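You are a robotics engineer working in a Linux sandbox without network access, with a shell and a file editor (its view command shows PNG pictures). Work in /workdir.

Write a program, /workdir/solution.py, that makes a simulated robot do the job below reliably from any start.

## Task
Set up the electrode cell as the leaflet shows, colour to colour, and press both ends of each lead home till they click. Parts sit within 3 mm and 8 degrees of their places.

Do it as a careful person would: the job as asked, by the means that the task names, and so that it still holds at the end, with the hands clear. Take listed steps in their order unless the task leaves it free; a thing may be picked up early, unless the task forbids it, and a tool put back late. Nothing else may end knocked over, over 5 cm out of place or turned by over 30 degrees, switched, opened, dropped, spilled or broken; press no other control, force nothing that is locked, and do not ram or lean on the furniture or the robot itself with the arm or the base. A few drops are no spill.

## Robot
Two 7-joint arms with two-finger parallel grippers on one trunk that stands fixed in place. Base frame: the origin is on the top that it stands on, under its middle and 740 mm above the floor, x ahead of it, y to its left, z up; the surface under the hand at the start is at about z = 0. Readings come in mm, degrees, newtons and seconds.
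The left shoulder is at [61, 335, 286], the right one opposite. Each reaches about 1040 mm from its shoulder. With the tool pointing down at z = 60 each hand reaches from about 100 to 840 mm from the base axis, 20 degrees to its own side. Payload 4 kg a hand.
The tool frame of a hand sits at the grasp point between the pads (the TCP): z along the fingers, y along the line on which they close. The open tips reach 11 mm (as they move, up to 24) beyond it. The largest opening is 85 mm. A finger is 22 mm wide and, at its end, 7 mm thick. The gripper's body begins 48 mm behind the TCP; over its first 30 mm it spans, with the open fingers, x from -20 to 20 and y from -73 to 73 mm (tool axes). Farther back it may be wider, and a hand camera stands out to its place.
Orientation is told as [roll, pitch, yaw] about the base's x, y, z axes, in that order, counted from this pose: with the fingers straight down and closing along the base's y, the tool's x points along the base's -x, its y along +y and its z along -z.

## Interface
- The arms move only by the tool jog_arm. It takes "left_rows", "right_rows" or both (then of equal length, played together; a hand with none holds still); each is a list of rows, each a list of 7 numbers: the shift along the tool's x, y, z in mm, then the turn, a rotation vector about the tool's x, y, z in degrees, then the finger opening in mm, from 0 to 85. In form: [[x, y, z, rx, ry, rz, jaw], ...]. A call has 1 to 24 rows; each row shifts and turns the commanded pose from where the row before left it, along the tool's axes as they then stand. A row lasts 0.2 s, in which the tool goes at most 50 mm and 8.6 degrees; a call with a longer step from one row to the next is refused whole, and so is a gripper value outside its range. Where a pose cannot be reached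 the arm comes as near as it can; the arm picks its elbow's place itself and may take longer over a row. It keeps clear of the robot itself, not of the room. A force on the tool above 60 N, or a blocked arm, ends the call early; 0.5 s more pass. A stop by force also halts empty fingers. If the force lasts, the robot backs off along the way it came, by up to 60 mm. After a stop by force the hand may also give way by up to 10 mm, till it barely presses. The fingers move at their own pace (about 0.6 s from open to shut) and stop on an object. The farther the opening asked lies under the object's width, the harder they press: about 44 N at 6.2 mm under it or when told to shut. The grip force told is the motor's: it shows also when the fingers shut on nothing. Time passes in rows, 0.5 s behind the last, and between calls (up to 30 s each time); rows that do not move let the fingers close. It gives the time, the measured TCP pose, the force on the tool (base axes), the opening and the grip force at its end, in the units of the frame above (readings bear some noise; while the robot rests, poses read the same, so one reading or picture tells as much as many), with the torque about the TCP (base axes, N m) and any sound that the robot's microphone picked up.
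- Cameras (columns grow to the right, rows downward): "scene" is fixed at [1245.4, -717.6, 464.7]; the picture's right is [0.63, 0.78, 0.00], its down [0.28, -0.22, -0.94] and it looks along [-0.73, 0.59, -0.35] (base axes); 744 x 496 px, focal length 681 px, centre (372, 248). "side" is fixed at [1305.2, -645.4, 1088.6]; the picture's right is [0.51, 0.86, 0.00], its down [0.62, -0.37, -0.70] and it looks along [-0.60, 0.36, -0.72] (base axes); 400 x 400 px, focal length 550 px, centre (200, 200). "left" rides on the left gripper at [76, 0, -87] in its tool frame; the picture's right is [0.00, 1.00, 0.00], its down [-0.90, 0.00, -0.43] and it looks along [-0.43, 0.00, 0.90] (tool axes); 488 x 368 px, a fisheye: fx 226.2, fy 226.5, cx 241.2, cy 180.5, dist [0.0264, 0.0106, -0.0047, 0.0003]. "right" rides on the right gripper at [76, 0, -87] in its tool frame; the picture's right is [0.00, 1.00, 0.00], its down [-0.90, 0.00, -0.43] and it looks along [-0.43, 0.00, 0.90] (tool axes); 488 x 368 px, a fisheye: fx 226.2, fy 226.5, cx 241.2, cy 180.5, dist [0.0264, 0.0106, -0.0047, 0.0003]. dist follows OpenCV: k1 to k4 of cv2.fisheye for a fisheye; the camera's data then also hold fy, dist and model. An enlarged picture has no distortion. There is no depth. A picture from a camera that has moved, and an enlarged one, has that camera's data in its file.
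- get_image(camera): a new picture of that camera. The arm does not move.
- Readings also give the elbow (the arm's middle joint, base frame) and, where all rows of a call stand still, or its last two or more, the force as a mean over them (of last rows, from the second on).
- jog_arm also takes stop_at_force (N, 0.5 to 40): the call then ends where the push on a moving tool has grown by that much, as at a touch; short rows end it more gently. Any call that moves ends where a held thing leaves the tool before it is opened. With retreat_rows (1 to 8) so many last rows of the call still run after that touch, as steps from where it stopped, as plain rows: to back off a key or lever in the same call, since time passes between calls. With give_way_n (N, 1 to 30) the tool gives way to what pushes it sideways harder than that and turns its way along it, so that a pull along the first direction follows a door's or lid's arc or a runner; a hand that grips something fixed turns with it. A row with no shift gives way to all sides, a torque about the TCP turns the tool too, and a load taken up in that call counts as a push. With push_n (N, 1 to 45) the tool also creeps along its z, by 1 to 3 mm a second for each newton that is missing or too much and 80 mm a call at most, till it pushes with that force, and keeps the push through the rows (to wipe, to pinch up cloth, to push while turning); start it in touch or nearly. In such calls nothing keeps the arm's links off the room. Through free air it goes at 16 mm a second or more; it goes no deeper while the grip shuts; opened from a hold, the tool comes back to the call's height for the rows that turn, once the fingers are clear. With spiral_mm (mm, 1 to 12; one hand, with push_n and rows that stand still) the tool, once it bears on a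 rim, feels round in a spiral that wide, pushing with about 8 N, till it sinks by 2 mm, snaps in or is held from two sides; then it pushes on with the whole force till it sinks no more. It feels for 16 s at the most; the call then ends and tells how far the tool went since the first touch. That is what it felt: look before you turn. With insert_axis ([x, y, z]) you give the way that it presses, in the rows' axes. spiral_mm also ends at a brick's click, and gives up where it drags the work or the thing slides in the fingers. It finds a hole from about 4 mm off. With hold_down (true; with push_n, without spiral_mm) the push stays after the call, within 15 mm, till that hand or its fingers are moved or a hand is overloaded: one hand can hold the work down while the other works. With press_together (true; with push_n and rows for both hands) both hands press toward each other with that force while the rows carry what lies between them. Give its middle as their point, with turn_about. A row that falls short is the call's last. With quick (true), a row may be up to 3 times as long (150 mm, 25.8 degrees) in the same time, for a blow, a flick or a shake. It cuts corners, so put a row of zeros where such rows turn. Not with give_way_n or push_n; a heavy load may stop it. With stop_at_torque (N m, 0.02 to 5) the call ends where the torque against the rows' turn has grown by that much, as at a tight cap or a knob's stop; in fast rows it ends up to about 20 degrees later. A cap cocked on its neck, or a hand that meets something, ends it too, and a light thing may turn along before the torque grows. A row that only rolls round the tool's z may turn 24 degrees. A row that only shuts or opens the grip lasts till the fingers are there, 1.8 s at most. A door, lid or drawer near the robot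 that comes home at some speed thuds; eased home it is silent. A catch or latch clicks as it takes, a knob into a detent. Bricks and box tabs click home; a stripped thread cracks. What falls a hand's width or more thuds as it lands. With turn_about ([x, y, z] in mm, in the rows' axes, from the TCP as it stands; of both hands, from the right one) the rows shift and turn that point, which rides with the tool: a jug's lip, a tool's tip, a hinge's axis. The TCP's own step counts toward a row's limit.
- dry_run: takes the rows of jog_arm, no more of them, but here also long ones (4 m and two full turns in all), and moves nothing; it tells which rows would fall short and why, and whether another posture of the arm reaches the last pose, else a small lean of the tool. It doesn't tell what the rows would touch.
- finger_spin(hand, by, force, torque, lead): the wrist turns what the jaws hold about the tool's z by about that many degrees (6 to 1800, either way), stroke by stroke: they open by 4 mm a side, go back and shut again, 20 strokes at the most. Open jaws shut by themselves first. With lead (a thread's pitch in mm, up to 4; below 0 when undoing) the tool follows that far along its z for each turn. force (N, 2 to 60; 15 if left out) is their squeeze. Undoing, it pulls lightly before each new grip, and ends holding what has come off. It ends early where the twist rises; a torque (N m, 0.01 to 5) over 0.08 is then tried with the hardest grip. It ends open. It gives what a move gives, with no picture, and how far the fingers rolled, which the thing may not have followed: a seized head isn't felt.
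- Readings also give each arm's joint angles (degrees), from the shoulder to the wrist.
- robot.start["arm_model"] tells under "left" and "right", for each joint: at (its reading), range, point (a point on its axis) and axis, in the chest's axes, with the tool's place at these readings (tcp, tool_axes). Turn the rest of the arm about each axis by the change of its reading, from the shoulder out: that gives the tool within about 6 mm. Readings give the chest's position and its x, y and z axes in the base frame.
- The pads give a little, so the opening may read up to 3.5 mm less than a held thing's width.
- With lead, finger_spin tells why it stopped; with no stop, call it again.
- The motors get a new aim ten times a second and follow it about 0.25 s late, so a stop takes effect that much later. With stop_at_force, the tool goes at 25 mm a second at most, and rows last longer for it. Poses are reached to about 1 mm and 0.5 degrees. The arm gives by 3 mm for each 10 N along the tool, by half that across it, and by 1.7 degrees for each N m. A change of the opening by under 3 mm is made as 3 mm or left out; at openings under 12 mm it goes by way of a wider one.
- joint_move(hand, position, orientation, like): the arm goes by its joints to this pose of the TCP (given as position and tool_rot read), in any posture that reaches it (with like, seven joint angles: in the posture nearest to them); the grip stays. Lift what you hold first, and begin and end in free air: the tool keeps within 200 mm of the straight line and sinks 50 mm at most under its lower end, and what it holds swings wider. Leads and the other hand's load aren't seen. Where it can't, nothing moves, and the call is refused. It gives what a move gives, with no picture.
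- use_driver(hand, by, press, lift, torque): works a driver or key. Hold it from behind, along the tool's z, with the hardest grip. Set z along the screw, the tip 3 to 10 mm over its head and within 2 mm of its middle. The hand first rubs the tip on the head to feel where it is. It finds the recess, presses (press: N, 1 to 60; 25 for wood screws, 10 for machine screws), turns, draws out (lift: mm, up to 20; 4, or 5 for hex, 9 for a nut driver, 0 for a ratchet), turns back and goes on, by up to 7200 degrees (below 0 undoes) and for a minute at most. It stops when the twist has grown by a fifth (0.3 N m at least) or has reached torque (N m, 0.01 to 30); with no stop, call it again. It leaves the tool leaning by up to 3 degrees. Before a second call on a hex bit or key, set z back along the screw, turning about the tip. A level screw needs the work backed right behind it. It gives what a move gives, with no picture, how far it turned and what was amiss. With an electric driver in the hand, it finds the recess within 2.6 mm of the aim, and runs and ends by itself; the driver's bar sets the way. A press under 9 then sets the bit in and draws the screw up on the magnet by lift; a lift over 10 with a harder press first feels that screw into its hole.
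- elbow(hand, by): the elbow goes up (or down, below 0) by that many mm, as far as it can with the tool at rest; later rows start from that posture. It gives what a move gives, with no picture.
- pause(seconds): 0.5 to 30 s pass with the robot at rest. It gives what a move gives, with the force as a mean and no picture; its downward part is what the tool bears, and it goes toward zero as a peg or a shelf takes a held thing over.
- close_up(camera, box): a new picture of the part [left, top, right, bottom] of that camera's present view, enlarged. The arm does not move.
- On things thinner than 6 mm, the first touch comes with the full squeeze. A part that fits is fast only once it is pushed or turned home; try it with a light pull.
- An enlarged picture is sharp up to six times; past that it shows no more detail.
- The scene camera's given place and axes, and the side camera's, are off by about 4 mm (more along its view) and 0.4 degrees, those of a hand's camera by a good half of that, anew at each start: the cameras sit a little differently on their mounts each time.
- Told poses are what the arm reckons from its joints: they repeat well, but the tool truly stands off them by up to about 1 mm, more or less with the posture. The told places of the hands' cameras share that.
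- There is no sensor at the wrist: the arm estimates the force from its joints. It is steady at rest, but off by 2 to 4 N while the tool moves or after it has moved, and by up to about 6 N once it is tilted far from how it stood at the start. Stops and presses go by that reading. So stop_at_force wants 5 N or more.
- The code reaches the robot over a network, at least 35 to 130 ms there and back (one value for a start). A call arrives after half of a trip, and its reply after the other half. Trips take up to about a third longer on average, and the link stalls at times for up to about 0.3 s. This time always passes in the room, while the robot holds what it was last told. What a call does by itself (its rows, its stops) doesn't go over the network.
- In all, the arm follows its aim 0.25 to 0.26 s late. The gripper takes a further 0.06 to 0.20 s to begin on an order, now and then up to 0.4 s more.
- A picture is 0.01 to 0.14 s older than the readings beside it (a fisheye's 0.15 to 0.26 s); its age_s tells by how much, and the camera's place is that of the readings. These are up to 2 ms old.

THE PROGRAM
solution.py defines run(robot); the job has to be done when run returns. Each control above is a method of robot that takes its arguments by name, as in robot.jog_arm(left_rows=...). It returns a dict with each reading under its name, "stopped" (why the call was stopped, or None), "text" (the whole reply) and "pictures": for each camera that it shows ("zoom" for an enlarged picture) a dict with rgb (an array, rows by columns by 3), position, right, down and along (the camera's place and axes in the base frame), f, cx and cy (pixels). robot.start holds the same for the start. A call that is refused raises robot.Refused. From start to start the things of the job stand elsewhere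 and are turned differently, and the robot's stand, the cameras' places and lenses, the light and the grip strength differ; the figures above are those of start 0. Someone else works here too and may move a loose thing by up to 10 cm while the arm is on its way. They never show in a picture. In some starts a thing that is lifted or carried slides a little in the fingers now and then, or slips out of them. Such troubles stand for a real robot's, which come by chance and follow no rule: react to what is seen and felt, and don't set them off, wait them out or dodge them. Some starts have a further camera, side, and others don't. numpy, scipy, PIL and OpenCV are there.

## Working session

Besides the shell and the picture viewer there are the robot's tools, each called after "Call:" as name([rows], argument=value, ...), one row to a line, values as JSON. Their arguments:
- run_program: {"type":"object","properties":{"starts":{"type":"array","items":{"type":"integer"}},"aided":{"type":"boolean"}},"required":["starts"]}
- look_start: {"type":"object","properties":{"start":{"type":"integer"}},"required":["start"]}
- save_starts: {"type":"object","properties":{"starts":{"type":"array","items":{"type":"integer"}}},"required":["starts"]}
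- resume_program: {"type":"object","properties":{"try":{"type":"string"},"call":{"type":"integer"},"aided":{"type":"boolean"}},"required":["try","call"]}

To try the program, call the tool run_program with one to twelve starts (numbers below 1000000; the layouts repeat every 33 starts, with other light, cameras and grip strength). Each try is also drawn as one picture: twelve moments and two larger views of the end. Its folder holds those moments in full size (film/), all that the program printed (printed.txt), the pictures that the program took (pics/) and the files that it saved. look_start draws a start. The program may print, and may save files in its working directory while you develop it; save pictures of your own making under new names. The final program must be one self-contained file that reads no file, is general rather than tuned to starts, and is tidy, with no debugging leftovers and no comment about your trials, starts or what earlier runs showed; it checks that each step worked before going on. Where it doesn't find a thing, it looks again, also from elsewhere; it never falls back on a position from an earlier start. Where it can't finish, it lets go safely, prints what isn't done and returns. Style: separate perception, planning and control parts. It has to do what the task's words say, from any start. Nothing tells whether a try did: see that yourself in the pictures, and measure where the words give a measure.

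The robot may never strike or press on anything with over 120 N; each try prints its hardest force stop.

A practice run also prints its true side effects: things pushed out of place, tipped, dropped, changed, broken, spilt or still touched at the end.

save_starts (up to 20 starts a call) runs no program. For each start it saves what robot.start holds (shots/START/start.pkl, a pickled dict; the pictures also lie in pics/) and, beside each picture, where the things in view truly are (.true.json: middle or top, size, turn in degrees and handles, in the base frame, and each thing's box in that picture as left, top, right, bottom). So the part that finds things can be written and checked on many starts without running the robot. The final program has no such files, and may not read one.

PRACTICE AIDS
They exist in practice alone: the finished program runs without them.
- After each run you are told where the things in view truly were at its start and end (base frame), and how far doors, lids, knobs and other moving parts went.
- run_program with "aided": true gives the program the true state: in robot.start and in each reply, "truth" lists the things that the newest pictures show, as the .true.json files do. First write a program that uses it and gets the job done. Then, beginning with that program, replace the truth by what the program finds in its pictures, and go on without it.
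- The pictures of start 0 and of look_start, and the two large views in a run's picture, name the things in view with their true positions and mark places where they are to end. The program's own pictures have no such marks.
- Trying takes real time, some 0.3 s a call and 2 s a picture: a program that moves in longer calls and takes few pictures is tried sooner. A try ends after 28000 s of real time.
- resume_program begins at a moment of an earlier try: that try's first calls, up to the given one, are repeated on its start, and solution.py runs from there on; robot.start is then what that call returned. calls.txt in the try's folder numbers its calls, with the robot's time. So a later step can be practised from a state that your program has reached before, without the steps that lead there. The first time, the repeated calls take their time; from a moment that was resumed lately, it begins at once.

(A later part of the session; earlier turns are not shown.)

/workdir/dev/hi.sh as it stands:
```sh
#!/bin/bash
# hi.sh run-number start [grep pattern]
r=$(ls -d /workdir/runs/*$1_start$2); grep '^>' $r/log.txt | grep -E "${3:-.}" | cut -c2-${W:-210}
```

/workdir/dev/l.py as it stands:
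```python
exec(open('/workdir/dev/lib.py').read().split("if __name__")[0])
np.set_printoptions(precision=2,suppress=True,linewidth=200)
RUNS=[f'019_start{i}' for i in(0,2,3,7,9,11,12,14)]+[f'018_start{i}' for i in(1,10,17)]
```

Call:
resume_program(try="060_start150", call=108, aided=true)

```text
start 150: the program ran to its end; ended at 202 s after 18 calls; force stops 0; side effects: none; picture: runs/061_start150/film.png
truly, at the start (base frame, mm): glass cell middle [654.0, -277.0, 30.0], turned 9.0 degrees; stirring magnet middle [745.0, -297.0, 6.0], turned 119.0 degrees; cell lid middle [380.0, -316.0, 11.0], turned 45.0 degrees; green electrode middle [297.0, -102.0, 51.0], turned -11.0 degrees; red electrode middle [219.0, -87.0, 51.0], turned -11.0 degrees; blue electrode middle [337.0, -109.0, 51.0], turned -11.0 degrees; yellow gas tube middle [258.0, -94.0, 52.0], turned -11.0 degrees; green connector middle [766.0, -80.0, 8.0], turned -115.0 degrees; green plug middle [796.0, -342.0, 6.0], turned -86.0 degrees; red connector middle [511.0, 23.0, 8.0], turned -165.0 degrees; red plug middle [768.0, -173.0, 6.0], turned 94.0 degrees; blue connector middle [784.0, -34.0, 8.0], turned 162.0 degrees; blue plug middle [894.0, 7.0, 6.0], turned 98.0 degrees; leaflet middle [484.0, 180.0, 133.0], turned -8.0 degrees; potentiostat middle [580.0, -118.0, 56.0], turned 0.0 degrees; electrode holder middle [278.0, -98.0, 27.0], turned -11.0 degrees
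truly, at the end (base frame, mm): glass cell middle [505.0, -117.0, 65.0], turned 39.0 degrees; stirring magnet middle [506.0, -116.0, 45.0], turned 104.0 degrees; cell lid middle [380.0, -316.0, 11.0], turned 45.0 degrees; green electrode middle [297.0, -102.0, 51.0], turned -11.0 degrees; red electrode middle [219.0, -87.0, 51.0], turned -11.0 degrees; blue electrode middle [337.0, -109.0, 51.0], turned -11.0 degrees; yellow gas tube middle [258.0, -94.0, 52.0], turned -11.0 degrees; green connector middle [766.0, -80.0, 8.0], turned -115.0 degrees; green plug middle [796.0, -342.0, 6.0], turned -86.0 degrees; red connector middle [511.0, 23.0, 8.0], turned -165.0 degrees; red plug middle [768.0, -173.0, 6.0], turned 94.0 degrees; blue connector middle [784.0, -34.0, 8.0], turned 162.0 degrees; blue plug middle [894.0, 7.0, 6.0], turned 98.0 degrees; potentiostat middle [580.0, -118.0, 56.0], turned 0.0 degrees; red lead middle [663.0, -57.0, 4.0]; electrode holder middle [278.0, -98.0, 27.0], turned -11.0 degrees
 -6.7, -13.1, 76.9, -1.7, 109.5, 139.1] | left_elbow: 
   pause 174.9 18.8 0.1 [0.4, -0.7, 2.1]
grip 14 175.9 18.8 16.7 [0.3, -0.4, 1.8] clock: 175.9 | left_position: [299.3, 269.7, 499.7] | left_tool_rot: [-0.2, -0.1, 29.9] | left_force: [0.5, -0.6, 0.5] | left_mean force: [0.52, -0.59, 0.5] | left_torque: [0.04, -0.04, 0.03] | left_opening: 85.1 | left_grasp_force: 0.0 | left_joint angles: [-2.6, -6.7, -13.1, 76.9, -1.7, 109.5, 139.1] | left_elbow: 
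   pause 177.0 18.8 16.7 [0.4, -0.3, 1.8]
grip 22.5 178.4 18.8 0.1 [0.5, -0.7, 1.8] clock: 178.4 | left_position: [299.3, 269.7, 499.7] | left_tool_rot: [-0.2, -0.1, 29.9] | left_force: [0.6, -0.6, 0.4] | left_mean force: [0.53, -0.62, 0.47] | left_torque: [0.05, -0.03, 0.03] | left_opening: 85.1 | left_grasp_force: 0.1 | left_joint angles: [-2.6, -6.7, -13.1, 76.9, -1.7, 109.5, 139.1] | left_elbow:
   pause 179.5 18.8 0.1 [0.5, -0.7, 1.9]
grip 24 185.1 19.2 0.1 [0.3, -0.8, 1.9] clock: 185.1 | left_position: [299.3, 269.7, 499.7] | left_tool_rot: [-0.2, -0.1, 29.9] | left_force: [0.6, -0.6, 0.5] | left_mean force: [0.58, -0.62, 0.45] | left_torque: [0.05, -0.03, 0.02] | left_opening: 85.1 | left_grasp_force: 0.1 | left_joint angles: [-2.6, -6.7, -13.1, 76.9, -1.7, 109.5, 139.1] | left_elbow:
   pause 186.2 19.2 0.1 [0.3, -0.8, 2.0]
grip 27 191.8 19.2 0.1 [0.2, -0.8, 1.9] clock: 191.8 | left_position: [299.3, 269.7, 499.7] | left_tool_rot: [-0.2, -0.1, 29.9] | left_force: [0.5, -0.7, 0.4] | left_mean force: [0.56, -0.65, 0.39] | left_torque: [0.06, -0.04, 0.02] | left_opening: 85.1 | left_grasp_force: 0.1 | left_joint angles: [-2.6, -6.7, -13.1, 76.9, -1.7, 109.5, 139.1] | left_elbow:
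   pause 192.9 19.2 0.1 [0.3, -0.8, 1.9]
grip 30 198.5 19.6 0.1 [0.2, -0.9, 1.8] clock: 198.5 | left_position: [299.3, 269.7, 499.7] | left_tool_rot: [-0.2, -0.1, 29.9] | left_force: [0.6, -0.7, 0.4] | left_mean force: [0.53, -0.65, 0.37] | left_torque: [0.06, -0.03, 0.03] | left_opening: 85.1 | left_grasp_force: 0.1 | left_joint angles: [-2.6, -6.7, -13.1, 76.9, -1.7, 109.5, 139.1] | left_elbow:
   pause 199.6 19.6 0.0 [0.2, -1.0, 1.9]
grip 12 201.1 12.0 0.0 [0.3, -0.5, 1.6] clock: 201.1 | left_position: [299.3, 269.7, 499.7] | left_tool_rot: [-0.2, -0.1, 29.9] | left_force: [0.6, -0.7, 0.4] | left_mean force: [0.58, -0.66, 0.37] | left_torque: [0.07, -0.02, 0.02] | left_opening: 85.1 | left_grasp_force: 0.0 | left_joint angles: [-2.6, -6.7, -13.1, 76.9, -1.7, 109.5, 139.1] | left_elbow:
   pause 202.1 12.0 0.1 [0.3, -0.6, 1.5]
```

```bash
cd /workdir && W=200 dev/hi.sh 060 125 "connector|plug|WEDG|THREAD|shake" | grep -v "sketch\|refine" | head -75
```

```text
      ends ['blue connector']  WEDGED {'blue connector'} [81, 36, 91]
#303 inspect_end blue connector = True [ 488.7 -264.3    6.5]z[-0.81, 0.56, -0.16]y-119.0 d[ 4.6  0.2 -1.1] true#303 [487, -267, 6] y-121 t90 
      ends ['green connector']  WEDGED {'blue connector'} [96, 85, 163]
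#312 inspect_end green connector = True [ 683.9 -294.6    6.6]z[-0.58, -0.8, -0.13]y-35.5 d[ 6.1 -0.2 -0.8] true#312 [687, -296, 8] y-34 t96 
      ends ['red connector']  WEDGED {'blue connector'} [58, 0, 81]
#321 inspect_end red connector = True [ 435.4 -366.7    7.4]z[-0.67, -0.73, -0.1]y-41.1 d[ 4.5 -0.6 -0.2] true#321 [438, -368, 7] y-40 t90 
      ends ['blue connector'] {'blue connector'} THREADED {'blue connector'} [110, 42, 0]
 #330 inspect_end blue plug = False [ 790.6 -115.     5.8]z[-0.88, 0.48, -0.02]y-35.1  true#330 [786, -110, 6] y72 t90 
      ends ['blue plug', 'blue connector'] {'blue connector'} THREADED {'blue connector'} [112, 75, 0]
 #354 inspect_end blue plug = True [ 790.8 -111.8    2.9]z[0.95, -0.32, 0.01]y71.7  true#354 [786, -110, 6] y72 t90 cpu4
 #354 plan_fetch blue plug = Plan(4.7 tilt 105 G[ 6.1 21.7  3. ] to [ 518.3 -258.2    6. ]z[0.95, -0.32, 0.0]y71.5) 
  #364 take blue plug  
  #369 lay_out blue plug  
   #378 let_go blue plug  [ 518.2 -258.6    3.9]z[0.95, -0.32, 0.0]y71.6  true#378 [520, -258, 6] y-137 t90 
  #378 put_down blue plug  
 #378 fetch blue plug  
#378 shake_out blue  cpu11
      ends ['blue connector'] {'blue connector'} [176, 0, 25]
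#388 inspect_end blue connector = True [ 314.2 -325.     6.1]z[-0.97, -0.24, -0.04]y103.0 d[-24.1   8.3  -1.4] true#388 [316, -326, 10] y-75 t90 cpu3
      ends ['green connector'] {'blue connector'} [10, 83, 141]
#397 inspect_end green connector = True [ 683.5 -294.3    7. ]z[-0.59, -0.8, -0.13]y-35.7 d[-0.4  0.3  0.4] true#397 [687, -296, 8] y-34 t96 
      ends ['red connector'] {'blue connector'} [177, 0, 114]
#406 inspect_end red connector = True [ 435.1 -366.3    6.6]z[-0.65, -0.76, -0.03]y-40.5 d[-0.2  0.3 -0.8] true#406 [438, -368, 7] y-40 t90 
      ends ['blue connector'] {'blue connector'} [127, 0, 26]
 #415 inspect_end blue connector = True [ 314.6 -324.6    6.5]z[0.96, 0.26, 0.1]y-80.2 d[0.4 0.3 0.4] true#415 [316, -326, 10] y-75 t90 
 #415 plan_fetch blue connector = Plan(7.5 tilt 75 G[ 12.9 -13.2  20.5] to [ 338.3 -258.3    7.5]z[0.96, 0.26, 0.0]y-74.6) 
  #423 take blue connector TROUBLE something is under the fingers true#423 [308, -315, 10] y-73 t88
 #423 fetch blue connector TROUBLE something is under the fingers true#423 [308, -315, 10] y-73 t88
#423 attempt blue connector TROUBLE something is under the fingers true#423 [308, -315, 10] y-73 t88
 #435 check blue connector = False [ 314.7 -325.1    6.5]z[0.96, 0.25, 0.1]y-80.8  true#435 [308, -315, 10] y-73 t88 
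      ends ['blue connector']  [105, 0, 0]
 #444 inspect_end blue connector = True [ 306.  -314.2    5.1]z[-0.99, -0.16, -0.01]y99.4 d[-8.7 10.9 -1.4] true#444 [308, -315, 10] y-73 t88 
 #444 plan_install blue connector = Plan(inf) 
 #444 plan_fetch blue connector = Plan(8.0 tilt -135 G[  4.6 -18.9 -18. ] to [ 398.3 -258.3    7.5]z[-0.63, 0.77, 0.0]y39.2) 
  #452 take blue connector TROUBLE something is under the fingers true#452 [298, -305, 10] y-90 t90
 #452 fetch blue connector TROUBLE something is under the fingers true#452 [298, -305, 10] y-90 t90
#452 attempt blue connector TROUBLE something is under the fingers true#452 [298, -305, 10] y-90 t90
      ends ['green connector']  [15, 89, 143]
 #461 inspect_end green connector = True [ 683.6 -294.1    7.6]z[-0.59, -0.8, -0.06]y-36.0 d[0.1 0.2 0.6] true#461 [687, -296, 8] y-34 t96 
 #461 plan_install green connector = Plan(11.0 tilt -60 G[-2.  20.9 -0.4] to [ 440.4 -131.   146.3]z[0.0, 0.01, 1.0]y163.8) 
 #461 plan_fetch green connector = Plan(7.4 tilt 60 G[-2.  20.9 -0.4] to [ 698.3 -333.1    7.5]z[-0.59, -0.81, 0.0]y-36.3) 
  #471 take green connector TROUBLE the green connector has slipped out true#471 [684, -299, 7] y-34 t90
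 #471 fetch green connector TROUBLE the green connector has slipped out true#471 [684, -299, 7] y-34 t90
#471 attempt green connector TROUBLE the green connector has slipped out true#471 [684, -299, 7] y-34 t90
 #483 check green connector = False 
      ends ['green connector', 'green plug']  [3, 129, 173]
 #495 inspect_end green connector = True [ 680.6 -297.7    6.6]z[-0.59, -0.81, 0.06]y-36.2  true#495 [684, -299, 7] y-34 t90 cpu6
 #495 plan_install green connector = Plan(10.4 tilt -75 G[-0.4 21.  -4.9] to [ 440.4 -131.   146.3]z[0.0, 0.01, 1.0]y163.8) 
 #495 plan_fetch green connector = Plan(6.8 tilt -75 G[-0.4 21.1 -6.8] to [ 578.3 -258.1    7.5]z[-0.59, -0.81, 0.0]y-36.1) 
  #504 take green connector  
   #513 let_go green connector  [ 578.6 -257.2    6.7]z[-0.59, -0.81, -0.0]y-36.2  true#513 [582, -258, 8] y-38 t90 
  #513 put_down green connector  
 #513 fetch green connector  
      ends ['green connector']  [127, 147, 186]
 #522 inspect_end green connector = True [ 578.8 -256.5    7.2]z[-0.62, -0.78, 0.03]y-38.4 d[0.2 0.7 0.5] true#522 [582, -258, 8] y-38 t90 
 #522 plan_install green connector = Plan(6.4 tilt -90 G[ -0.6  19.6 -10.5] to [ 440.4 -131.   146.3]z[0.0, 0.01, 1.0]y158.8) 
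 #531 take green connector  
 #537 lay_out green connector  
  #541 sight green connector = [-10.6   0.9  18.5]z[-1.0, -0.0, 0.03]y90.0 
  #559 let_go green connector  [ 439.  -131.4  147.2]z[-0.0, 0.0, 1.0]y159.3  true#559 [438, -130, 148] y162 t0 
 #559 insert green connector = True 
 #565 check green connector = True [ 439.  -130.8  145.8]z[0.01, -0.0, 1.0]y159.3 d[-0.   0.6 -1.3] true#565 [438, -130, 148] y162 t0 
#565 attempt green connector  cpu16
      ends ['red connector']  [119, 66, 112]
 #574 inspect_end red connector = True [ 436.2 -365.9    7. ]z[-0.58, -0.82, -0.03]y-34.9 d[1.1 0.4 0.3] true#574 [440, -368, 7] y-35 t90 
 #574 plan_install red connector = Plan(7.8 tilt -75 G[-3.1 20.7 -4.9] to [ 467.3 -133.5  146.6]z[0.01, -0.01, 1.0]y-151.2) 
 #574 plan_fetch red connector = Plan(5.2 tilt 75 G[-3.1 20.6 -8.9] to [ 638.3 -298.1    7.5]z[-0.58, -0.82, 0.0]y-35.2) 
  #583 take red connector  
   #592 let_go red connector  [ 637.9 -298.7    6.7]z[-0.58, -0.82, 0.0]y-35.2  true#592 [633, -299, 8] y8 t90 
  #592 put_down red connector  
 #592 fetch red connector  
      ends ['red plug', 'red connector']  [37, 0, 244]
 #601 inspect_end red connector = True [ 628.3 -299.8    6.2]z[0.13, -0.99, 0.07]y8.7 d[-9.7 -1.1 -0.5] true#601 [633, -299, 8] y8 t90 cpu5
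 #601 plan_install red connector = Plan(8.6 tilt -75 G[ 4.8 20.4 -4.9] to [ 467.3 -133.5  146.6]z[0.01, -0.01, 1.0]y-136.2) 
 #610 take red connector  
```

```bash
cd /workdir && W=190 dev/hi.sh 060 125 "blue|THREAD|shake" | grep -v "sketch\|refine\|ends \[" | awk '{if(match($0,/#[0-9]+/)){n=substr($0,RSTART+1,RLENGTH-1)+0} if(n>640)print}' | head -60
```

```text
 #657 check blue connector = False [ 305.3 -314.4    5.2]z[-0.99, -0.17, -0.01]y99.9  true#657 [298, -305, 10] y-89 t89 
 #666 inspect_end blue connector = True [ 296.9 -302.8    6.8]z[-1.0, 0.04, -0.06]y86.1 d[-8.4 11.5  1.6] true#666 [298, -305, 10] y-89 t89 
 #666 plan_fetch blue connector = Plan(8.9 tilt -151 G[-16.8 -13.   -3.7] to [ 698.3 -298.1    7.5]z[-1.0, 0.04, 0.0]y87.6) 
  #675 take blue connector  
   #684 let_go blue connector  [ 698.9 -298.2    6.9]z[-1.0, 0.04, -0.0]y87.6  true#684 [698, -307, 8] y-120 t90 
  #684 put_down blue connector  
 #684 fetch blue connector  
 #693 inspect_end blue connector = True [ 698.8 -304.1    6.1]z[-0.83, 0.55, -0.06]y-125.2 d[-0.1 -5.9 -0.8] true#693 [698, -307, 8] y-120 t90 
 #693 plan_fetch blue connector = Plan(9.3 tilt -75 G[  8.2  18.8 -11. ] to [ 698.3 -258.1    7.5]z[-0.55, -0.83, 0.0]y-33.7) 
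  #701 take blue connector TROUBLE something is under the fingers true#701 [697, -308, 8] y-121 t90
 #701 fetch blue connector TROUBLE something is under the fingers true#701 [697, -308, 8] y-121 t90
#701 attempt blue connector TROUBLE something is under the fingers true#701 [697, -308, 8] y-121 t90
 #713 check blue connector = False [ 698.4 -304.     6.1]z[-0.85, 0.53, -0.06]y-123.6  true#713 [697, -308, 8] y-121 t90 
 #722 inspect_end blue connector = True [ 698.1 -305.5    7.1]z[0.85, -0.52, -0.04]y57.2 d[-0.3 -1.5  1. ] true#722 [697, -308, 8] y-121 t90 cpu6
 #722 plan_fetch blue connector = Plan(9.2 tilt -105 G[  8.5  18.1 -17.9] to [ 458.3 -298.2    7.5]z[0.47, -0.88, 0.0]y28.3) 
  #732 take blue connector  
   #741 let_go blue connector  [ 457.4 -298.3    7.7]z[0.47, -0.88, 0.0]y28.3  true#741 [457, -310, 7] y163 t90 
  #741 put_down blue connector  
 #741 fetch blue connector  
 #750 inspect_end blue connector = True [ 459.9 -311.2    6.9]z[0.28, 0.96, 0.01]y163.7 d[  2.6 -12.9  -0.8] true#750 [457, -310, 7] y163 t90 cpu4
 #750 plan_fetch blue connector = Plan(9.6 tilt -105 G[-4.9 23.6 -5. ] to [ 338.3 -333.3    7.5]z[0.28, 0.96, 0.0]y163.7) 
  #759 take blue connector  
   #768 let_go blue connector  [ 338.7 -333.9    8.7]z[0.28, 0.96, -0.0]y163.7  true#768 [338, -332, 7] y155 t90 
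  #768 put_down blue connector  
 #768 fetch blue connector  
 #777 inspect_end blue connector = True [ 340.2 -333.2    6.8]z[0.43, 0.9, -0.03]y155.0 d[ 1.5  0.7 -1.9] true#777 [338, -332, 7] y155 t90 
 #777 plan_fetch blue connector = Plan(8.7 tilt 60 G[-4.9 20.5 -0.3] to [ 338.3 -258.3    7.5]z[0.9, -0.43, 0.0]y64.5) 
  #785 take blue connector TROUBLE something is under the fingers true#785 [337, -331, 6] y161 t90
 #785 fetch blue connector TROUBLE something is under the fingers true#785 [337, -331, 6] y161 t90
#785 attempt blue connector TROUBLE something is under the fingers true#785 [337, -331, 6] y161 t90
 #797 check blue connector = False [ 339.8 -333.3    6.8]z[0.42, 0.91, -0.03]y155.4  true#797 [337, -331, 6] y161 t90 
 #806 inspect_end blue connector = True [ 339.5 -333.1    6.3]z[-0.28, -0.96, 0.05]y163.6 d[-0.3  0.2 -0.5] true#806 [337, -331, 6] y161 t90 
 #806 plan_fetch blue connector = Plan(9.9 tilt 90 G[ -1.  -20.  -12.5] to [ 638.3 -258.1    7.5]z[-0.28, -0.96, 0.0]y163.5) 
  #815 take blue connector  
   #824 let_go blue connector  [ 638.5 -258.6    6.3]z[-0.28, -0.96, 0.0]y163.5  true#824 [647, -258, 10] y23 t94 
  #824 put_down blue connector  
 #824 fetch blue connector  
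 #833 inspect_end blue connector = True [ 643.7 -259.8    6.7]z[0.31, -0.94, 0.14]y22.6 d[ 5.3 -1.3  0.4] true#833 [647, -258, 10] y23 t94 cpu5
 #833 plan_install blue connector = Plan(inf) 
 #833 plan_fetch blue connector = Plan(8.3 tilt 75 G[10.5 18.8 -8.7] to [ 338.3 -258.3    7.5]z[0.98, -0.21, 0.0]y78.1) 
  #842 take blue connector  
  #843 put_down blue connector TROUBLE the arm was stopped on its way true#843 [340, -269, 6] y172 t89
 #843 fetch blue connector TROUBLE the arm was stopped on its way true#843 [340, -269, 6] y172 t89
#843 attempt blue connector TROUBLE the arm was stopped on its way true#843 [340, -269, 6] y172 t89
 #855 check blue connector = False 
 #867 inspect_end blue connector = True [ 341.8 -270.     6.3]z[-0.11, -0.99, -0.03]y173.5  true#867 [340, -269, 6] y172 t89 
 #867 plan_fetch blue connector = Plan(10.2 tilt 90 G[ -6.1 -21.2 -10.5] to [ 338.3 -258.3    7.5]z[0.81, -0.59, 0.0]y-126.3) 
  #876 take blue connector  
   #885 let_go blue connector  [ 337.9 -258.3    6.2]z[0.81, -0.59, 0.0]y-126.2  true#885 [337, -268, 6] y173 t90 
  #885 put_down blue connector  
 #885 fetch blue connector  
 #894 inspect_end blue connector = True [ 339.5 -268.8    6.4]z[-0.1, -1.0, 0.02]y174.5 d[  1.6 -10.5   0.1] true#894 [337, -268, 6] y173 t90 
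 #894 plan_fetch blue connector = Plan(12.2 tilt -90 G[ -6.7 -21.4 -10.5] to [ 578.3 -333.1    7.5]z[-0.58, -0.81, 0.0]y144.4) 
  #904 take blue connector  
   #913 let_go blue connector  [ 578.6 -333.7    6. ]z[-0.59, -0.81, -0.0]y144.1  true#913 [576, -332, 6] y142 t90 
  #913 put_down blue connector  
 #913 fetch blue connector  
 #922 inspect_end blue connector = True [ 578.3 -334.7    6.4]z[0.6, 0.8, -0.02]y143.5 d[-0.2 -1.   0.4] true#922 [576, -332, 6] y142 t90 cpu5
 #922 plan_fetch blue connector = Plan(11.7 tilt 90 G[ -5.4  18.1 -14.5] to [ 698.3 -333.1    7.5]z[-0.39, 0.92, 0.0]y-156.8) 
  #932 take blue connector  
```

```bash
cd /workdir && cat dev/cr.py; cat src/g_observer.py
```

```text
# cr.py cols run_start:colour-end:n1,n2,...  : crops round the true place of an end, in the dumps at or just before these calls
exec(open('/workdir/dev/l.py').read())
ims=[];names=[];R=float(os.environ.get('R',36))
for a in sys.argv[2:]:
    run,name,ns=a.split(':'); name=name.replace('-',' '); name+=' connector' if ' ' not in name else ''
    F=sorted(glob.glob(f'/workdir/runs/{run.replace("_","_start")}/v/v0*.pkl')+glob.glob(f'/workdir/runs/{run.replace("_","_start")}/v/v1*.pkl'))
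    for n in ns.split(','):
        f=[f for f in F if int(os.path.basename(f)[1:5])<=int(n)][-1]; v=loadv(f); t=raw(f)['truth'][name]
        p=np.array(t['centre'],float); x,y=v.project(p); k=v.focal[0]/norm(p-v.eye)*R
        M=np.array([[k/110,0,x-k],[0,k/110,y-k]]); ims.append(cv2.warpAffine(v.rgb,M,(220,220),flags=cv2.WARP_INVERSE_MAP|cv2.INTER_CUBIC)); names.append(f"{run[4:]} {os.path.basename(f)[1:5]} t{t['tilt']}")
tile(ims,int(sys.argv[1]),1,names=names)


FINE = (3.0, 2.2, 1.6, 1.2, 1.0)        # how far from an outline its edge is sought, in each round of a close fit
IN_PADS = (1.5, 0.5, 0.7, 0.4, 2, 1)    # how far a part may be from where it was gripped


class Sighting:
    """Pictures of a held end of a lead and its seat, each moved so that it shows the seat where that is believed to be."""

    def __init__(self, scene, name, part, fingers):
        sort, host = sort_of(name), SEATS[name][0]
        self.host_model = [RINGS[colour_of(name)]] if sort == "plug" else KINDS[host].model
        self.host_pose, self.target = scene.poses[host], carry(scene.seat(name), (HANDLING[sort].mouth + 14) * Z)
        self.marks = carry(part, KINDS[name].model[0][0]), carry(self.host_pose, self.host_model[0][0])
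        self.screen, self.body = fingers + scene.solids(scene.seated - {host}), placed(part, KINDS[name].solids)
        self.views = []

    def add(self, view):
        """Use a view if it shows both; tells how far it was moved."""
        view.screen = self.screen + self.body
        found, share = fit(self.host_model, [view], self.host_pose, (3, 3, 3, 0.01, 0.01, 0.01), (7.0, 5.0, 4.0, *FINE), count=80)
        view.screen = self.screen
        if share < 0.4 or view.shows(self.marks[0]).mean() < 0.3:
            return np.zeros(3)
        view.move(origin(self.host_pose - found))
        self.views.append(view)
        return origin(self.host_pose - found)

    def likeness(self, ways):
        """How nearly the least like of the views runs along each of these ways."""
        return np.min([abs(ways @ unit(view.eye - self.target)) for view in self.views] or [np.zeros(len(ways))], 0)

    def is_crossed(self):
        return bool(self.views) and self.likeness(unit([view.eye - self.target for view in self.views])).min() < 0.8

    def dislike(self, ways):
        """How little a further view from each of these ways would add."""
        eyes = self.target + 270 * ways[:, None]
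        return 6 * self.likeness(ways) ** 2 + 8 * sum(Obstacles(self.screen).hides(m + 0 * eyes, eyes).mean(1) for m in self.marks)


class Observer:
    """Takes a hand's camera where it is needed, and keeps the scene up to date."""

    TILES = ((520, 140), (180, 140), (860, 140), (700, -110))       # ahead, and toward the open side

    def __init__(self, hand, scene):
        self.hand, self.scene, self.scene_camera = hand, scene, SceneCamera(hand.link)
        self.calibrated, self.end_views = False, []

    def stand_over(self, target, distance, steepness, **wishes):
        hand, world = self.hand, self.scene.obstacles()
        for scale in (1.0, 1.35, 1.8):
            for tool, posture in plan_view(hand.arm, world, hand.joints, target, distance * scale, steepness, **wishes):
                if hand.travel(world, [tool], posture, self.scene.cruise()):
                    return
        raise Trouble("there is no place to look from")

    def look(self, target, radius, distance=200.0, steepness=(75, 90, 60, 45), **wishes):
        self.stand_over(target, distance, steepness, **wishes)
        return self.hand.picture(target, radius)

    def survey(self, steepness=(90, 75, 60)):
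        """Pictures of the whole table."""
        views = []
        for x, y in self.TILES:
            target = np.array([x, y * self.scene.open_side, 0.0])
            with suppress(Trouble):
                self.stand_over(target, 520, steepness, spare=340)
                if not self.scene.poses and not views:
                    self.hand.cast = self.hand.link.colour_cast(self.hand.name)
                views.append(self.hand.picture(target, 290))
        return views

    def calibrate(self):
        """Learn the camera's true place by rolling the hand over the ring."""
        hand, world, series = self.hand, self.scene.obstacles(), []
        ring = self.scene.poses["potentiostat"] @ pose(RING + 11 * Z)
        hand.grip(30)
        for height in (250, 95):
            tools = pose(origin(ring) + height * Z, DOWN @ turn(Z, np.arange(0, 360, 15)))
            postures, cost = hand.arm.best_postures(tools[:, None], world)
            cost += 3 * abs(postures[:, 6])
            for i in cheapest(cost)[:3]:
                if hand.travel(world, [tools[i]], postures[i]):
                    series.append([sighting for roll in (-110, 0, 110) for sighting in self.spot_ring(ring, tools[i] @ spin(Z, roll))])
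                    break
        if max(map(len, series), default=0) < 2:
            raise Trouble("the ring doesn't show from above")
        hand.correction, self.calibrated = calibrate(series, ring[2, 3]), True

    def spot_ring(self, ring, tool):
        """The hand's pose and the place at which its camera sees the top of the ring from there, if it does."""
        model = [(corners - RING - 11 * Z, look) for corners, look in KINDS["potentiostat"].model[:2]]
        self.hand.go(tool)
        views, spread, steps = [self.hand.picture(origin(ring), 55)], (5, 5, 5, 0.3, 0.3, 0.01), np.arange(-14, 15, 7)
        T, share = fit(model, views, best_fit(model, views, ring @ pose(block(steps, steps, [0])), spread, 7)[0], spread, FINE)
        return [(self.hand.pose, origin(T))] if share > 0.45 else []

    def align_scene_camera(self):
        """Move the scene camera so that it sees the potentiostat where the hand's camera does."""
        camera, T = self.scene_camera, self.scene.poses["potentiostat"]
        view = camera.picture(carry(T, [70, -30, 60]), 110)
        guesses = T @ pose(block([-8, 0, 8], [0], [-8, 0, 8]))
        found, share = best_fit(FRONT, [view], guesses, (6, 6, 6, 0.01, 0.01, 0.01), 10)
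        if share > 0.25:
            camera.correction = pose(origin(T - found)) @ camera.correction

    def sketch(self, names, views, area=TABLE):
        """Note roughly where these things are."""
        for name in names:
            self.scene.poses.pop(name, None)
        for name in names:
            for T in self.candidates(name, views, area)[:1]:
                self.scene.note(name, T)

    def candidates(self, name, views, area=TABLE):
        """Where the views may show a thing, best first, but not where another is known to be."""
        rivals = [middle(other, T) for other, T in self.scene.poses.items()
                  if other != name and name != "holder"
                  and (other in self.scene.seated or "electrode" in other or other in ("potentiostat", "lid"))]
        found = [T for T, share in self.scene.search(name, views, area)
                 if share > 0.6 * KINDS[name].enough and all(norm(middle(name, T) - rival) > 14 for rival in rivals)]
        plugs = [self.scene.poses[other] for other in PLUGS if other in self.scene.poses and name in CONNECTORS]
        return sorted(found, key=lambda T: any(gap(T, other)[0] < 18 for other in plugs))     # a plug passes for a connector

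    def inspect(self, name, T, sides=1):
        """Look closely where a thing may be, from so many sides if it doesn't show. If it is there,
        measure its pose from two sides and note it."""
        kind, seen = self.scene.kinds[name], []
        distance, spare = max(200.0, 2.6 * kind.size), min(kind.size + 5, 60)
        for _ in range(sides + 1):
            target = middle(name, T)
            views = [self.look(target, kind.size + 25, distance, avoid=seen, spare=spare)]
            found, share = max([fit(kind.model, views, T, self.freedom(name, T), (5.0, 4.0, *FINE)),
                                *self.scene.search(name, views, around(target, kind.size + 30), 3)], key=lambda one: one[1])
            if share > 0.8 * kind.enough:
                T = found
                if norm(middle(name, T) - target) < 20:
                    break
            else:
                seen.append(views[0].eye - target)
                if len(seen) == sides:
                    return False
        views.append(self.look(middle(name, T), kind.size + 20, distance, (65, 80, 50), avoid=[views[0].eye - target], spare=spare))
        T = fit(kind.model, views, T, self.freedom(name, T), (5.0, 4.0, *FINE))[0]
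        play = ((1, 1, 0.3, 0.2, 0.2, 0.5), FINE[1:]) if self.calibrated else ((6, 6, 3, 0.5, 0.5, 1), (12, 10, 8, 6, 5, 4, *FINE))
        share = np.mean([fit(kind.model, [view], T, *play)[1] for view in views])
        if share > kind.enough:
            self.scene.note(name, T)
        return share > kind.enough

    def look_round(self, place, count):
        """Wide views of a place from so many sides, as far as the hand gets there."""
        views, bulky = [], self.scene.solids(["potentiostat", "holder", "leaflet", "glass", "lid"])
        for steepness in ((75, 90, 60, 45), (60, 75, 45), (60, 75, 45))[-count:]:
            with suppress(Trouble):
                views.append(self.look(place, 110, 250, steepness, avoid=[view.eye - place for view in views], spare=30))
                views[-1].screen = bulky + placed(self.hand.pose, [FINGERS])
        return views

    def inspect_end(self, name, place):
        """Look round a place and note the cables there; and the end of a lead, if it is there."""
        scene = self.scene
        for _ in range(2):
            self.end_views = self.look_round(place, 3)
            if len(self.end_views) < 2:
                return False
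            scene.cables = {colour: coloured_places(colour, self.end_views) for colour in LEADS}
            if name not in scene.find_ends(colour_of(name), self.end_views):
                return False
            place, aimed_at = origin(scene.poses[name]), place
            if norm(place - aimed_at) < 45:
                break
        return True

    def inspect_cord(self, name):
        """Follow the cable from the end that was inspected last."""
        farther_on = self.scene.cord(name, self.end_views).places[20]
        return self.scene.cord(name, self.end_views + self.look_round(farther_on, 2))

    @staticmethod
    def freedom(name, T):
        """How far a rough pose may be off: what stands keeps its height and stays upright."""
        return (3, 3, 3, 8, 8, 8) if abs(T[2, 2]) < 0.99 else (3, 3, 0.7, 0.2, 0.2, 4)

    def clues(self, name):
        """Where a thing may be, and from how many sides to look there: where it was last seen, then
        round there, then all over the table."""
        scene = self.scene
        if name in scene.poses:
            last = scene.poses[name]
            yield last, 1
            scene.lose(name, origin(last))
        if name in scene.hints:
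            place = scene.hints.pop(name)
            nearby = self.look(place, 190, 380, (90, 75, 60), spare=150)
            yield from zip(self.candidates(name, [nearby], around(place, 220)), (2, 1, 1))
            if sort_of(name) in TAILS:
                yield pose(place), 1
        for steepness in ((90, 75, 60), (60, 75, 45)):
            yield from zip(self.candidates(name, self.survey(steepness)), (3, 2, 1, 1))

    def locate(self, name):
        tried = []
        for T, sides in self.clues(name):
            with suppress(Trouble):
                if sort_of(name) not in TAILS:
                    if self.inspect(name, T, sides):
                        return
                elif sum(norm(origin(T) - place) < 30 for place in tried) < (1 if sides < 3 else 2):
                    tried.append(origin(T))
                    if self.inspect_end(name, origin(T)):
                        return
        raise Beyond(f"the {name} isn't found")

    def locate_glass(self):
        """The glass looks quite different if it has fallen over; its ends then differ only by the thickness of its floor."""
        scene, kinds, hints = self.scene, [KINDS["glass"], FALLEN_GLASS], dict(self.scene.hints)
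        for kind in kinds if is_upright(scene.poses.get("glass", pose())) else kinds[::-1]:
            scene.kinds["glass"], scene.hints = kind, dict(hints)
            with suppress(Trouble):
                self.locate("glass")
                break
        else:
            raise Trouble("the glass isn't found")
        T = scene.poses["glass"]
        if kind is FALLEN_GLASS:
            views = [self.look(carry(T, end * Z) + 30 * Z, 40, 170, (90, 75, 60), dislike=lambda ways: 30 * abs(ways @ axis(T, 2)))
                     for end in (0, 60)]
            fits = [fit(kind.model, views, guess, (3, 3, 1, 2, 2, 2), (4.0, *FINE)) for guess in (T, T @ pose(60 * Z, turn(X, 180)))]
            scene.note("glass", max(fits, key=lambda found: found[1])[0])

    def refine(self, name, target=None, radius=None):
        """Correct a thing's pose by a picture from where the hand is; tells whether it shows there."""
        kind, T = self.scene.kinds[name], self.scene.poses[name]
        view = self.hand.picture(middle(name, T) if target is None else target, radius or kind.size + 10)
        spread = (1.5, 1.5, 0.3, 0.3, 0.3, 2)
        T, share = fit(kind.model, [view], T, spread, FINE)
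        if share > 0.6 * kind.enough:
            self.scene.note(name, T)
        return share > 0.6 * kind.enough

    def find_sockets(self):
        """Correct the potentiostat's pose by a look at its front."""
        T, seen = self.scene.poses["potentiostat"], []
        target = carry(T, [SOCKETS["red"], -60, 48])
        for _ in range(3):
            view = self.look(target, 95, 250, (45, 60), avoid=seen, spare=60,
                             dislike=lambda ways: (angle(ways, Z - 1.5 * axis(T, 1)) / 25) ** 2)
            guesses = T @ pose(block([0], [-5, 5, 15], [0]))
            found, share = best_fit(FRONT, [view], guesses, (5, 5, 0.3, 0.05, 0.05, 3), 8)
            if share > 0.35:
                return self.scene.note("potentiostat", found)
            seen.append(view.eye - target)
        self.locate("potentiostat")

    def look_into_glass(self):
        """Note where the glass in the ring is, and the magnet in it; tells which of them are there."""
        scene, seat = self.scene, self.scene.seat("glass")
        view = self.look(origin(seat), 48, 200, (90, 80), spare=80)
        glass, share = fit(GLASS_FLOOR, [view], seat, (1, 1, 1, 0.1, 0.1, 0.01), FINE)
        if share < 0.3 or gap(glass, seat)[0] > 4:
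            return []
        scene.note("glass", pose(origin(glass) * [1, 1, 0] + seat[2, 3] * Z, seat[:3, :3]))
        places = scene.seat("magnet") @ pose(block([-10, 0, 10], [-10, 0, 10], [0]))
        flat, on_rim = (rest.attitude for rest in KINDS["magnet"].rests)
        on_rim = (places[:, None] @ spin(Z, np.arange(0, 180, 45)) @ on_rim).reshape(-1, 4, 4)
        magnet, share = max((best_fit(MAGNET_IN_GLASS, [view], guesses, (5, 5, 0.1, 0.01, 0.01, 20), 7)
                             for guesses in (places @ flat, on_rim)), key=lambda found: found[1])
        if share < 0.42:
            return ["glass"]
        scene.note("magnet", magnet)
        return ["glass", "magnet"]

    def side_views(self, target):
        """A picture of a place on the cell from the side, moved so that it shows the lid where that is; none if it doesn't show."""
        view, lid = self.scene_camera.picture(target - 30 * Z, 65), self.scene.poses["lid"]
        found, share = fit(KINDS["lid"].model, [view], lid, (3, 3, 3, 0.01, 0.01, 0.01), (5.0, 4.0, *FINE))
        view.move(origin(lid - found))
        return [view] if share > 0.25 else []

    def check(self, name):
        """Look, from several sides if need be, whether a part is in its seat, and note its pose if so."""
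        if name in ("glass", "magnet"):
            return name in self.look_into_glass()
        kind, seat, sort, seen = KINDS[name], self.scene.seat(name), sort_of(name), []
        if sort == "connector" and name in self.scene.poses and is_upright(self.scene.poses[name]):
            seat = pose(origin(seat), frame(axis(seat, 2), axis(self.scene.poses[name], 0)))
        target, model = middle(name, seat), kind.model[:2] if sort == "plug" else kind.model
        spread, leeway = ((3, 3, 2, 3, 3, 0.01), 8) if sort == "connector" else ((1.5, 1.5, 1.5, 2, 2, 2), 3.5)
        guesses = seat @ pose(block([0], [0], {"plug": [0, 4, 8], "connector": [0, 6, 12, 18]}.get(sort, [0])))     # an end may stand proud
        for _ in range(3):
            view = self.look(target, kind.size + 15, 200, (60, 75, 45), avoid=seen, spare=min(kind.size, 40))
            views = [view, *self.side_views(target)] if sort == "connector" else [view]
            T, share = max((fit(model, views, guess, spread, (5.0, 4.0, *FINE), seat[:3, :3]) for guess in guesses),
                           key=lambda found: found[1])
            if share > 0.75 * kind.enough and gap(T, guesses)[0].min() < leeway and gap(T, seat)[1] < 8:
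                self.scene.note(name, T)
                return True
            seen.append(view.eye - target)
        return False

    def in_hand(self, name, held):
        """How a part lies in the tool frame, as it is seen between the fingers."""
        kind, tool = KINDS[name], self.hand.pose
        view = self.hand.picture(middle(name, tool @ held), kind.size + 15)
        if sort_of(name) == "electrode":
            self.refine("lid", origin(self.scene.seat(name)) - 14 * Z, 45)
        return invert(tool) @ fit(kind.model, [view], tool @ held, IN_PADS, FINE, tool[:3, :3])[0]

    def sight(self, name, held, helper):
        """How the end of a lead lies in the tool frame, going by where pictures from several sides show it against
        its seat. The cable may have swung it in the fingers."""
        hand, model, tool, seen = self.hand, KINDS[name].model, self.hand.pose, []
        part = tool @ held
        sighting = Sighting(self.scene, name, part, placed(tool, finger_solids(hand.opening)))
        own_view, views = hand.picture(sighting.target, 45), sighting.views
        moved = sighting.add(own_view)
        sighting.add(self.scene_camera.picture(sighting.target, 45))
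        while name in CONNECTORS and not sighting.is_crossed() and len(seen) < 3:
            view = helper.look(sighting.target, avoid=seen, dislike=sighting.dislike)
            if view is None:
                break
            seen.append(view.eye - sighting.target)
            sighting.add(view)
        if not sighting.is_crossed() and own_view not in views:
            views.append(own_view)
        if not sighting.is_crossed():
            return invert(tool) @ fit(model, views, shifted(part, moved), IN_PADS, FINE, tool[:3, :3])[0]
        near, share = fit(model, views, part, (2.5, 2, 2.5, 1, 6, 1), (4.0, *FINE), tool[:3, :3])
        x, z, swing = grid([-4, 4], [-4, 4], [-36, -18, 0, 18, 36])
        pads = tool @ pose((tip_reach(hand.opening) - 5) * Z)
        guesses = pads @ pose(np.c_[x, 0 * x, z], turn(Y, swing)) @ invert(pads) @ part
        swung, swung_share = best_fit(model, views, guesses, (3, 2, 3, 1, 10, 1), 4, tool[:3, :3])
        return invert(tool) @ (swung if swung_share > 1.4 * share + 0.08 else near)
```

```bash
cd /workdir && R=50 python3 dev/cr.py 5 060_125:blue:297,300,325,412,441,663,719,774,830,919 && W=190 dev/hi.sh 060 125 "blue|THREAD|shake" | grep -v "sketch\|refine\|ends \[" | awk '{if(match($0,/#[0-9]+/)){n=substr($0,RSTART+1,RLENGTH-1)+0} if(n>932)print}' | grep -v "fetch blue connector  $\|put_down\|check" | head -50
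```

```text
   #941 let_go blue connector  [ 698.4 -333.2    6.3]z[-0.4, 0.92, -0.0]y-156.7  true#941 [689, -333, 6] y-169 t90 
 #951 inspect_end blue connector = True [ 691.1 -333.4    5.7]z[-0.22, 0.97, 0.08]y-168.5 d[-7.3 -0.1 -0.6] true#951 [689, -333, 6] y-169 t90 
 #951 plan_install blue connector = Plan(9.8 tilt -45 G[-4.7 19.2  7.2] to [ 468.6 -106.   146.4]z[0.01, -0.0, 1.0]y-16.2) 
 #960 take blue connector TROUBLE something is under the fingers true#960 [689, -336, 6] y-171 t90
#960 attempt blue connector TROUBLE something is under the fingers true#960 [689, -336, 6] y-171 t90
 #981 inspect_end blue connector = True [ 691.6 -335.8    6.3]z[-0.14, 0.99, -0.07]y-171.0 d[ 0.4 -2.9  0.7] true#981 [689, -336, 6] y-171 t90 cpu5
 #981 plan_fetch blue connector = Plan(12.2 tilt 90 G[ -8.5  19.9 -16.5] to [ 458.3 -333.2    7.5]z[0.79, 0.62, 0.0]y128.1) 
  #990 take blue connector  
   #999 let_go blue connector  [ 458.7 -332.9   19.2]z[0.79, 0.62, 0.0]y128.2  true#999 [457, -334, 16] y122 t95 
 #1008 inspect_end blue connector = True [ 457.6 -337.4   15.6]z[0.82, 0.55, -0.14]y125.3 d[-1.1 -4.5 -3.5] true#1008 [457, -334, 16] y122 t95 cpu4
 #1008 plan_fetch blue connector = Plan(12.6 tilt 62 G[-5.7 23.7  0.4] to [ 338.3 -298.3    7.5]z[1.0, 0.07, 0.0]y93.9) 
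  #1018 take blue connector  
   #1027 let_go blue connector  [ 338.  -298.1    8.9]z[1.0, 0.07, 0.01]y93.8  true#1027 [339, -295, 8] y75 t100 
 #1036 inspect_end blue connector = True [ 338.1 -298.9    9.4]z[0.97, -0.26, -0.03]y75.4 d[ 0.1 -0.9  0.5] true#1036 [339, -295, 8] y75 t100 
 #1036 plan_fetch blue connector = Plan(15.1 tilt 60 G[-4.7 20.6 -0.3] to [ 398.3 -258.3    7.5]z[0.97, -0.26, 0.0]y75.0) 
  #1045 take blue connector  
   #1054 let_go blue connector  [ 398.4 -258.3    7.9]z[0.97, -0.26, -0.0]y75.0  true#1054 [398, -250, 6] y69 t90 
 #1064 inspect_end blue connector = True [ 395.9 -253.2    6.2]z[-0.93, 0.36, -0.03]y68.5 d[-2.5  5.1 -1.7] true#1064 [398, -250, 6] y69 t90 cpu4
 #1064 plan_install blue connector = Plan(inf) 
#1064 attempt blue connector TROUBLE the hand can't get at the blue connector true#1064 [398, -250, 6] y69 t90
 #1073 inspect_end blue plug = True [ 500.1 -268.3    5.5]z[0.66, -0.75, -0.08]y42.5 d[ 2.5 -3.1 -0.3] true#1073 [497, -263, 6] y-139 t90 cpu4
 #1073 plan_fetch blue plug = Plan(4.6 tilt 90 G[-5.9 20.5 -1. ] to [ 698.3 -258.1    6. ]z[0.66, -0.75, 0.0]y41.1) 
  #1082 take blue plug  
  #1086 lay_out blue plug  
   #1095 let_go blue plug  [ 698.1 -257.7    7.4]z[0.66, -0.75, 0.0]y41.0  true#1095 [694, -255, 6] y-115 t90 
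 #1095 fetch blue plug  
#1095 shake_out blue  cpu7
 #1116 inspect_end blue connector = True [ 511.2 -268.9    6.9]z[-0.11, -0.99, 0.05]y-6.7 d[-7.1 29.3 -0.6] true#1116 [516, -269, 7] y-7 t95 cpu5
 #1116 plan_fetch blue connector = Plan(13.9 tilt 75 G[-2.8 20.9 -6.8] to [ 518.3 -258.2    7.5]z[-0.11, -0.99, 0.0]y-6.3) 
  #1125 take blue connector  
   #1134 let_go blue connector  [ 519.2 -257.8    7.7]z[-0.11, -0.99, 0.0]y-6.5  true#1134 [518, -257, 7] y-20 t90 
 #1143 inspect_end blue connector = True [ 507.2 -249.4    6.8]z[-0.47, -0.88, 0.03]y-28.2 d[-12.    8.4  -1. ] true#1143 [511, -251, 8] y-28 t90 
 #1143 plan_fetch blue connector = Plan(15.5 tilt -90 G[  1.5  19.6 -16.5] to [ 638.3 -258.1    7.5]z[-0.85, -0.53, 0.0]y-58.3) 
  #1154 take blue connector TROUBLE the fingers don't hold the blue connector true#1154 [507, -252, 7] y-28 t90
 #1154 fetch blue connector TROUBLE the fingers don't hold the blue connector true#1154 [507, -252, 7] y-28 t90
#1154 attempt blue connector TROUBLE the fingers don't hold the blue connector true#1154 [507, -252, 7] y-28 t90
 #1175 inspect_end blue connector = True [ 503.5 -250.8    6.9]z[-0.45, -0.89, 0.08]y-27.9 d[-3.9 -1.3  0.1] true#1175 [507, -252, 7] y-28 t90 cpu4
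 #1175 plan_fetch blue connector = Plan(15.4 tilt 90 G[ -5.6  20.2 -14.5] to [ 638.3 -258.1    7.5]z[-0.84, -0.55, 0.0]y-56.7) 
  #1185 take blue connector TROUBLE the blue connector has slipped out true#1185 [496, -277, 9] y-20 t90
 #1185 fetch blue connector TROUBLE the blue connector has slipped out true#1185 [496, -277, 9] y-20 t90
#1185 attempt blue connector TROUBLE the blue connector has slipped out true#1185 [496, -277, 9] y-20 t90
 #1209 inspect_end blue connector = True [ 492.4 -275.9    7. ]z[-0.34, -0.94, 0.03]y-19.6  true#1209 [496, -277, 9] y-20 t90 
 #1209 plan_fetch blue connector = Plan(16.1 tilt 90 G[  6.1  18.7 -12.5] to [ 518.3 -333.2    7.5]z[0.17, -0.99, 0.0]y9.9) 
  #1219 take blue connector  
   #1228 let_go blue connector  [ 518.5 -332.8    7.3]z[0.17, -0.99, -0.0]y9.9  true#1228 [504, -333, 10] y27 t90 
 #1237 inspect_end blue connector = True [ 502.2 -334.5    6.3]z[0.47, -0.88, 0.09]y38.8 d[-16.4  -1.6  -1. ] true#1237 [504, -333, 10] y27 t90 cpu3
 #1237 plan_install blue connector = Plan(10.4 tilt 45 G[17.8  9.   5.4] to [ 468.6 -106.   146.4]z[0.01, -0.0, 1.0]y58.8) 
 #1237 plan_fetch blue connector = Plan(16.4 tilt -90 G[ 18.7   9.4 -10.5] to [ 458.3 -258.2    7.5]z[-0.88, -0.48, 0.0]y-61.6) 
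 #1246 take blue connector  
 #1251 lay_out blue connector  
```

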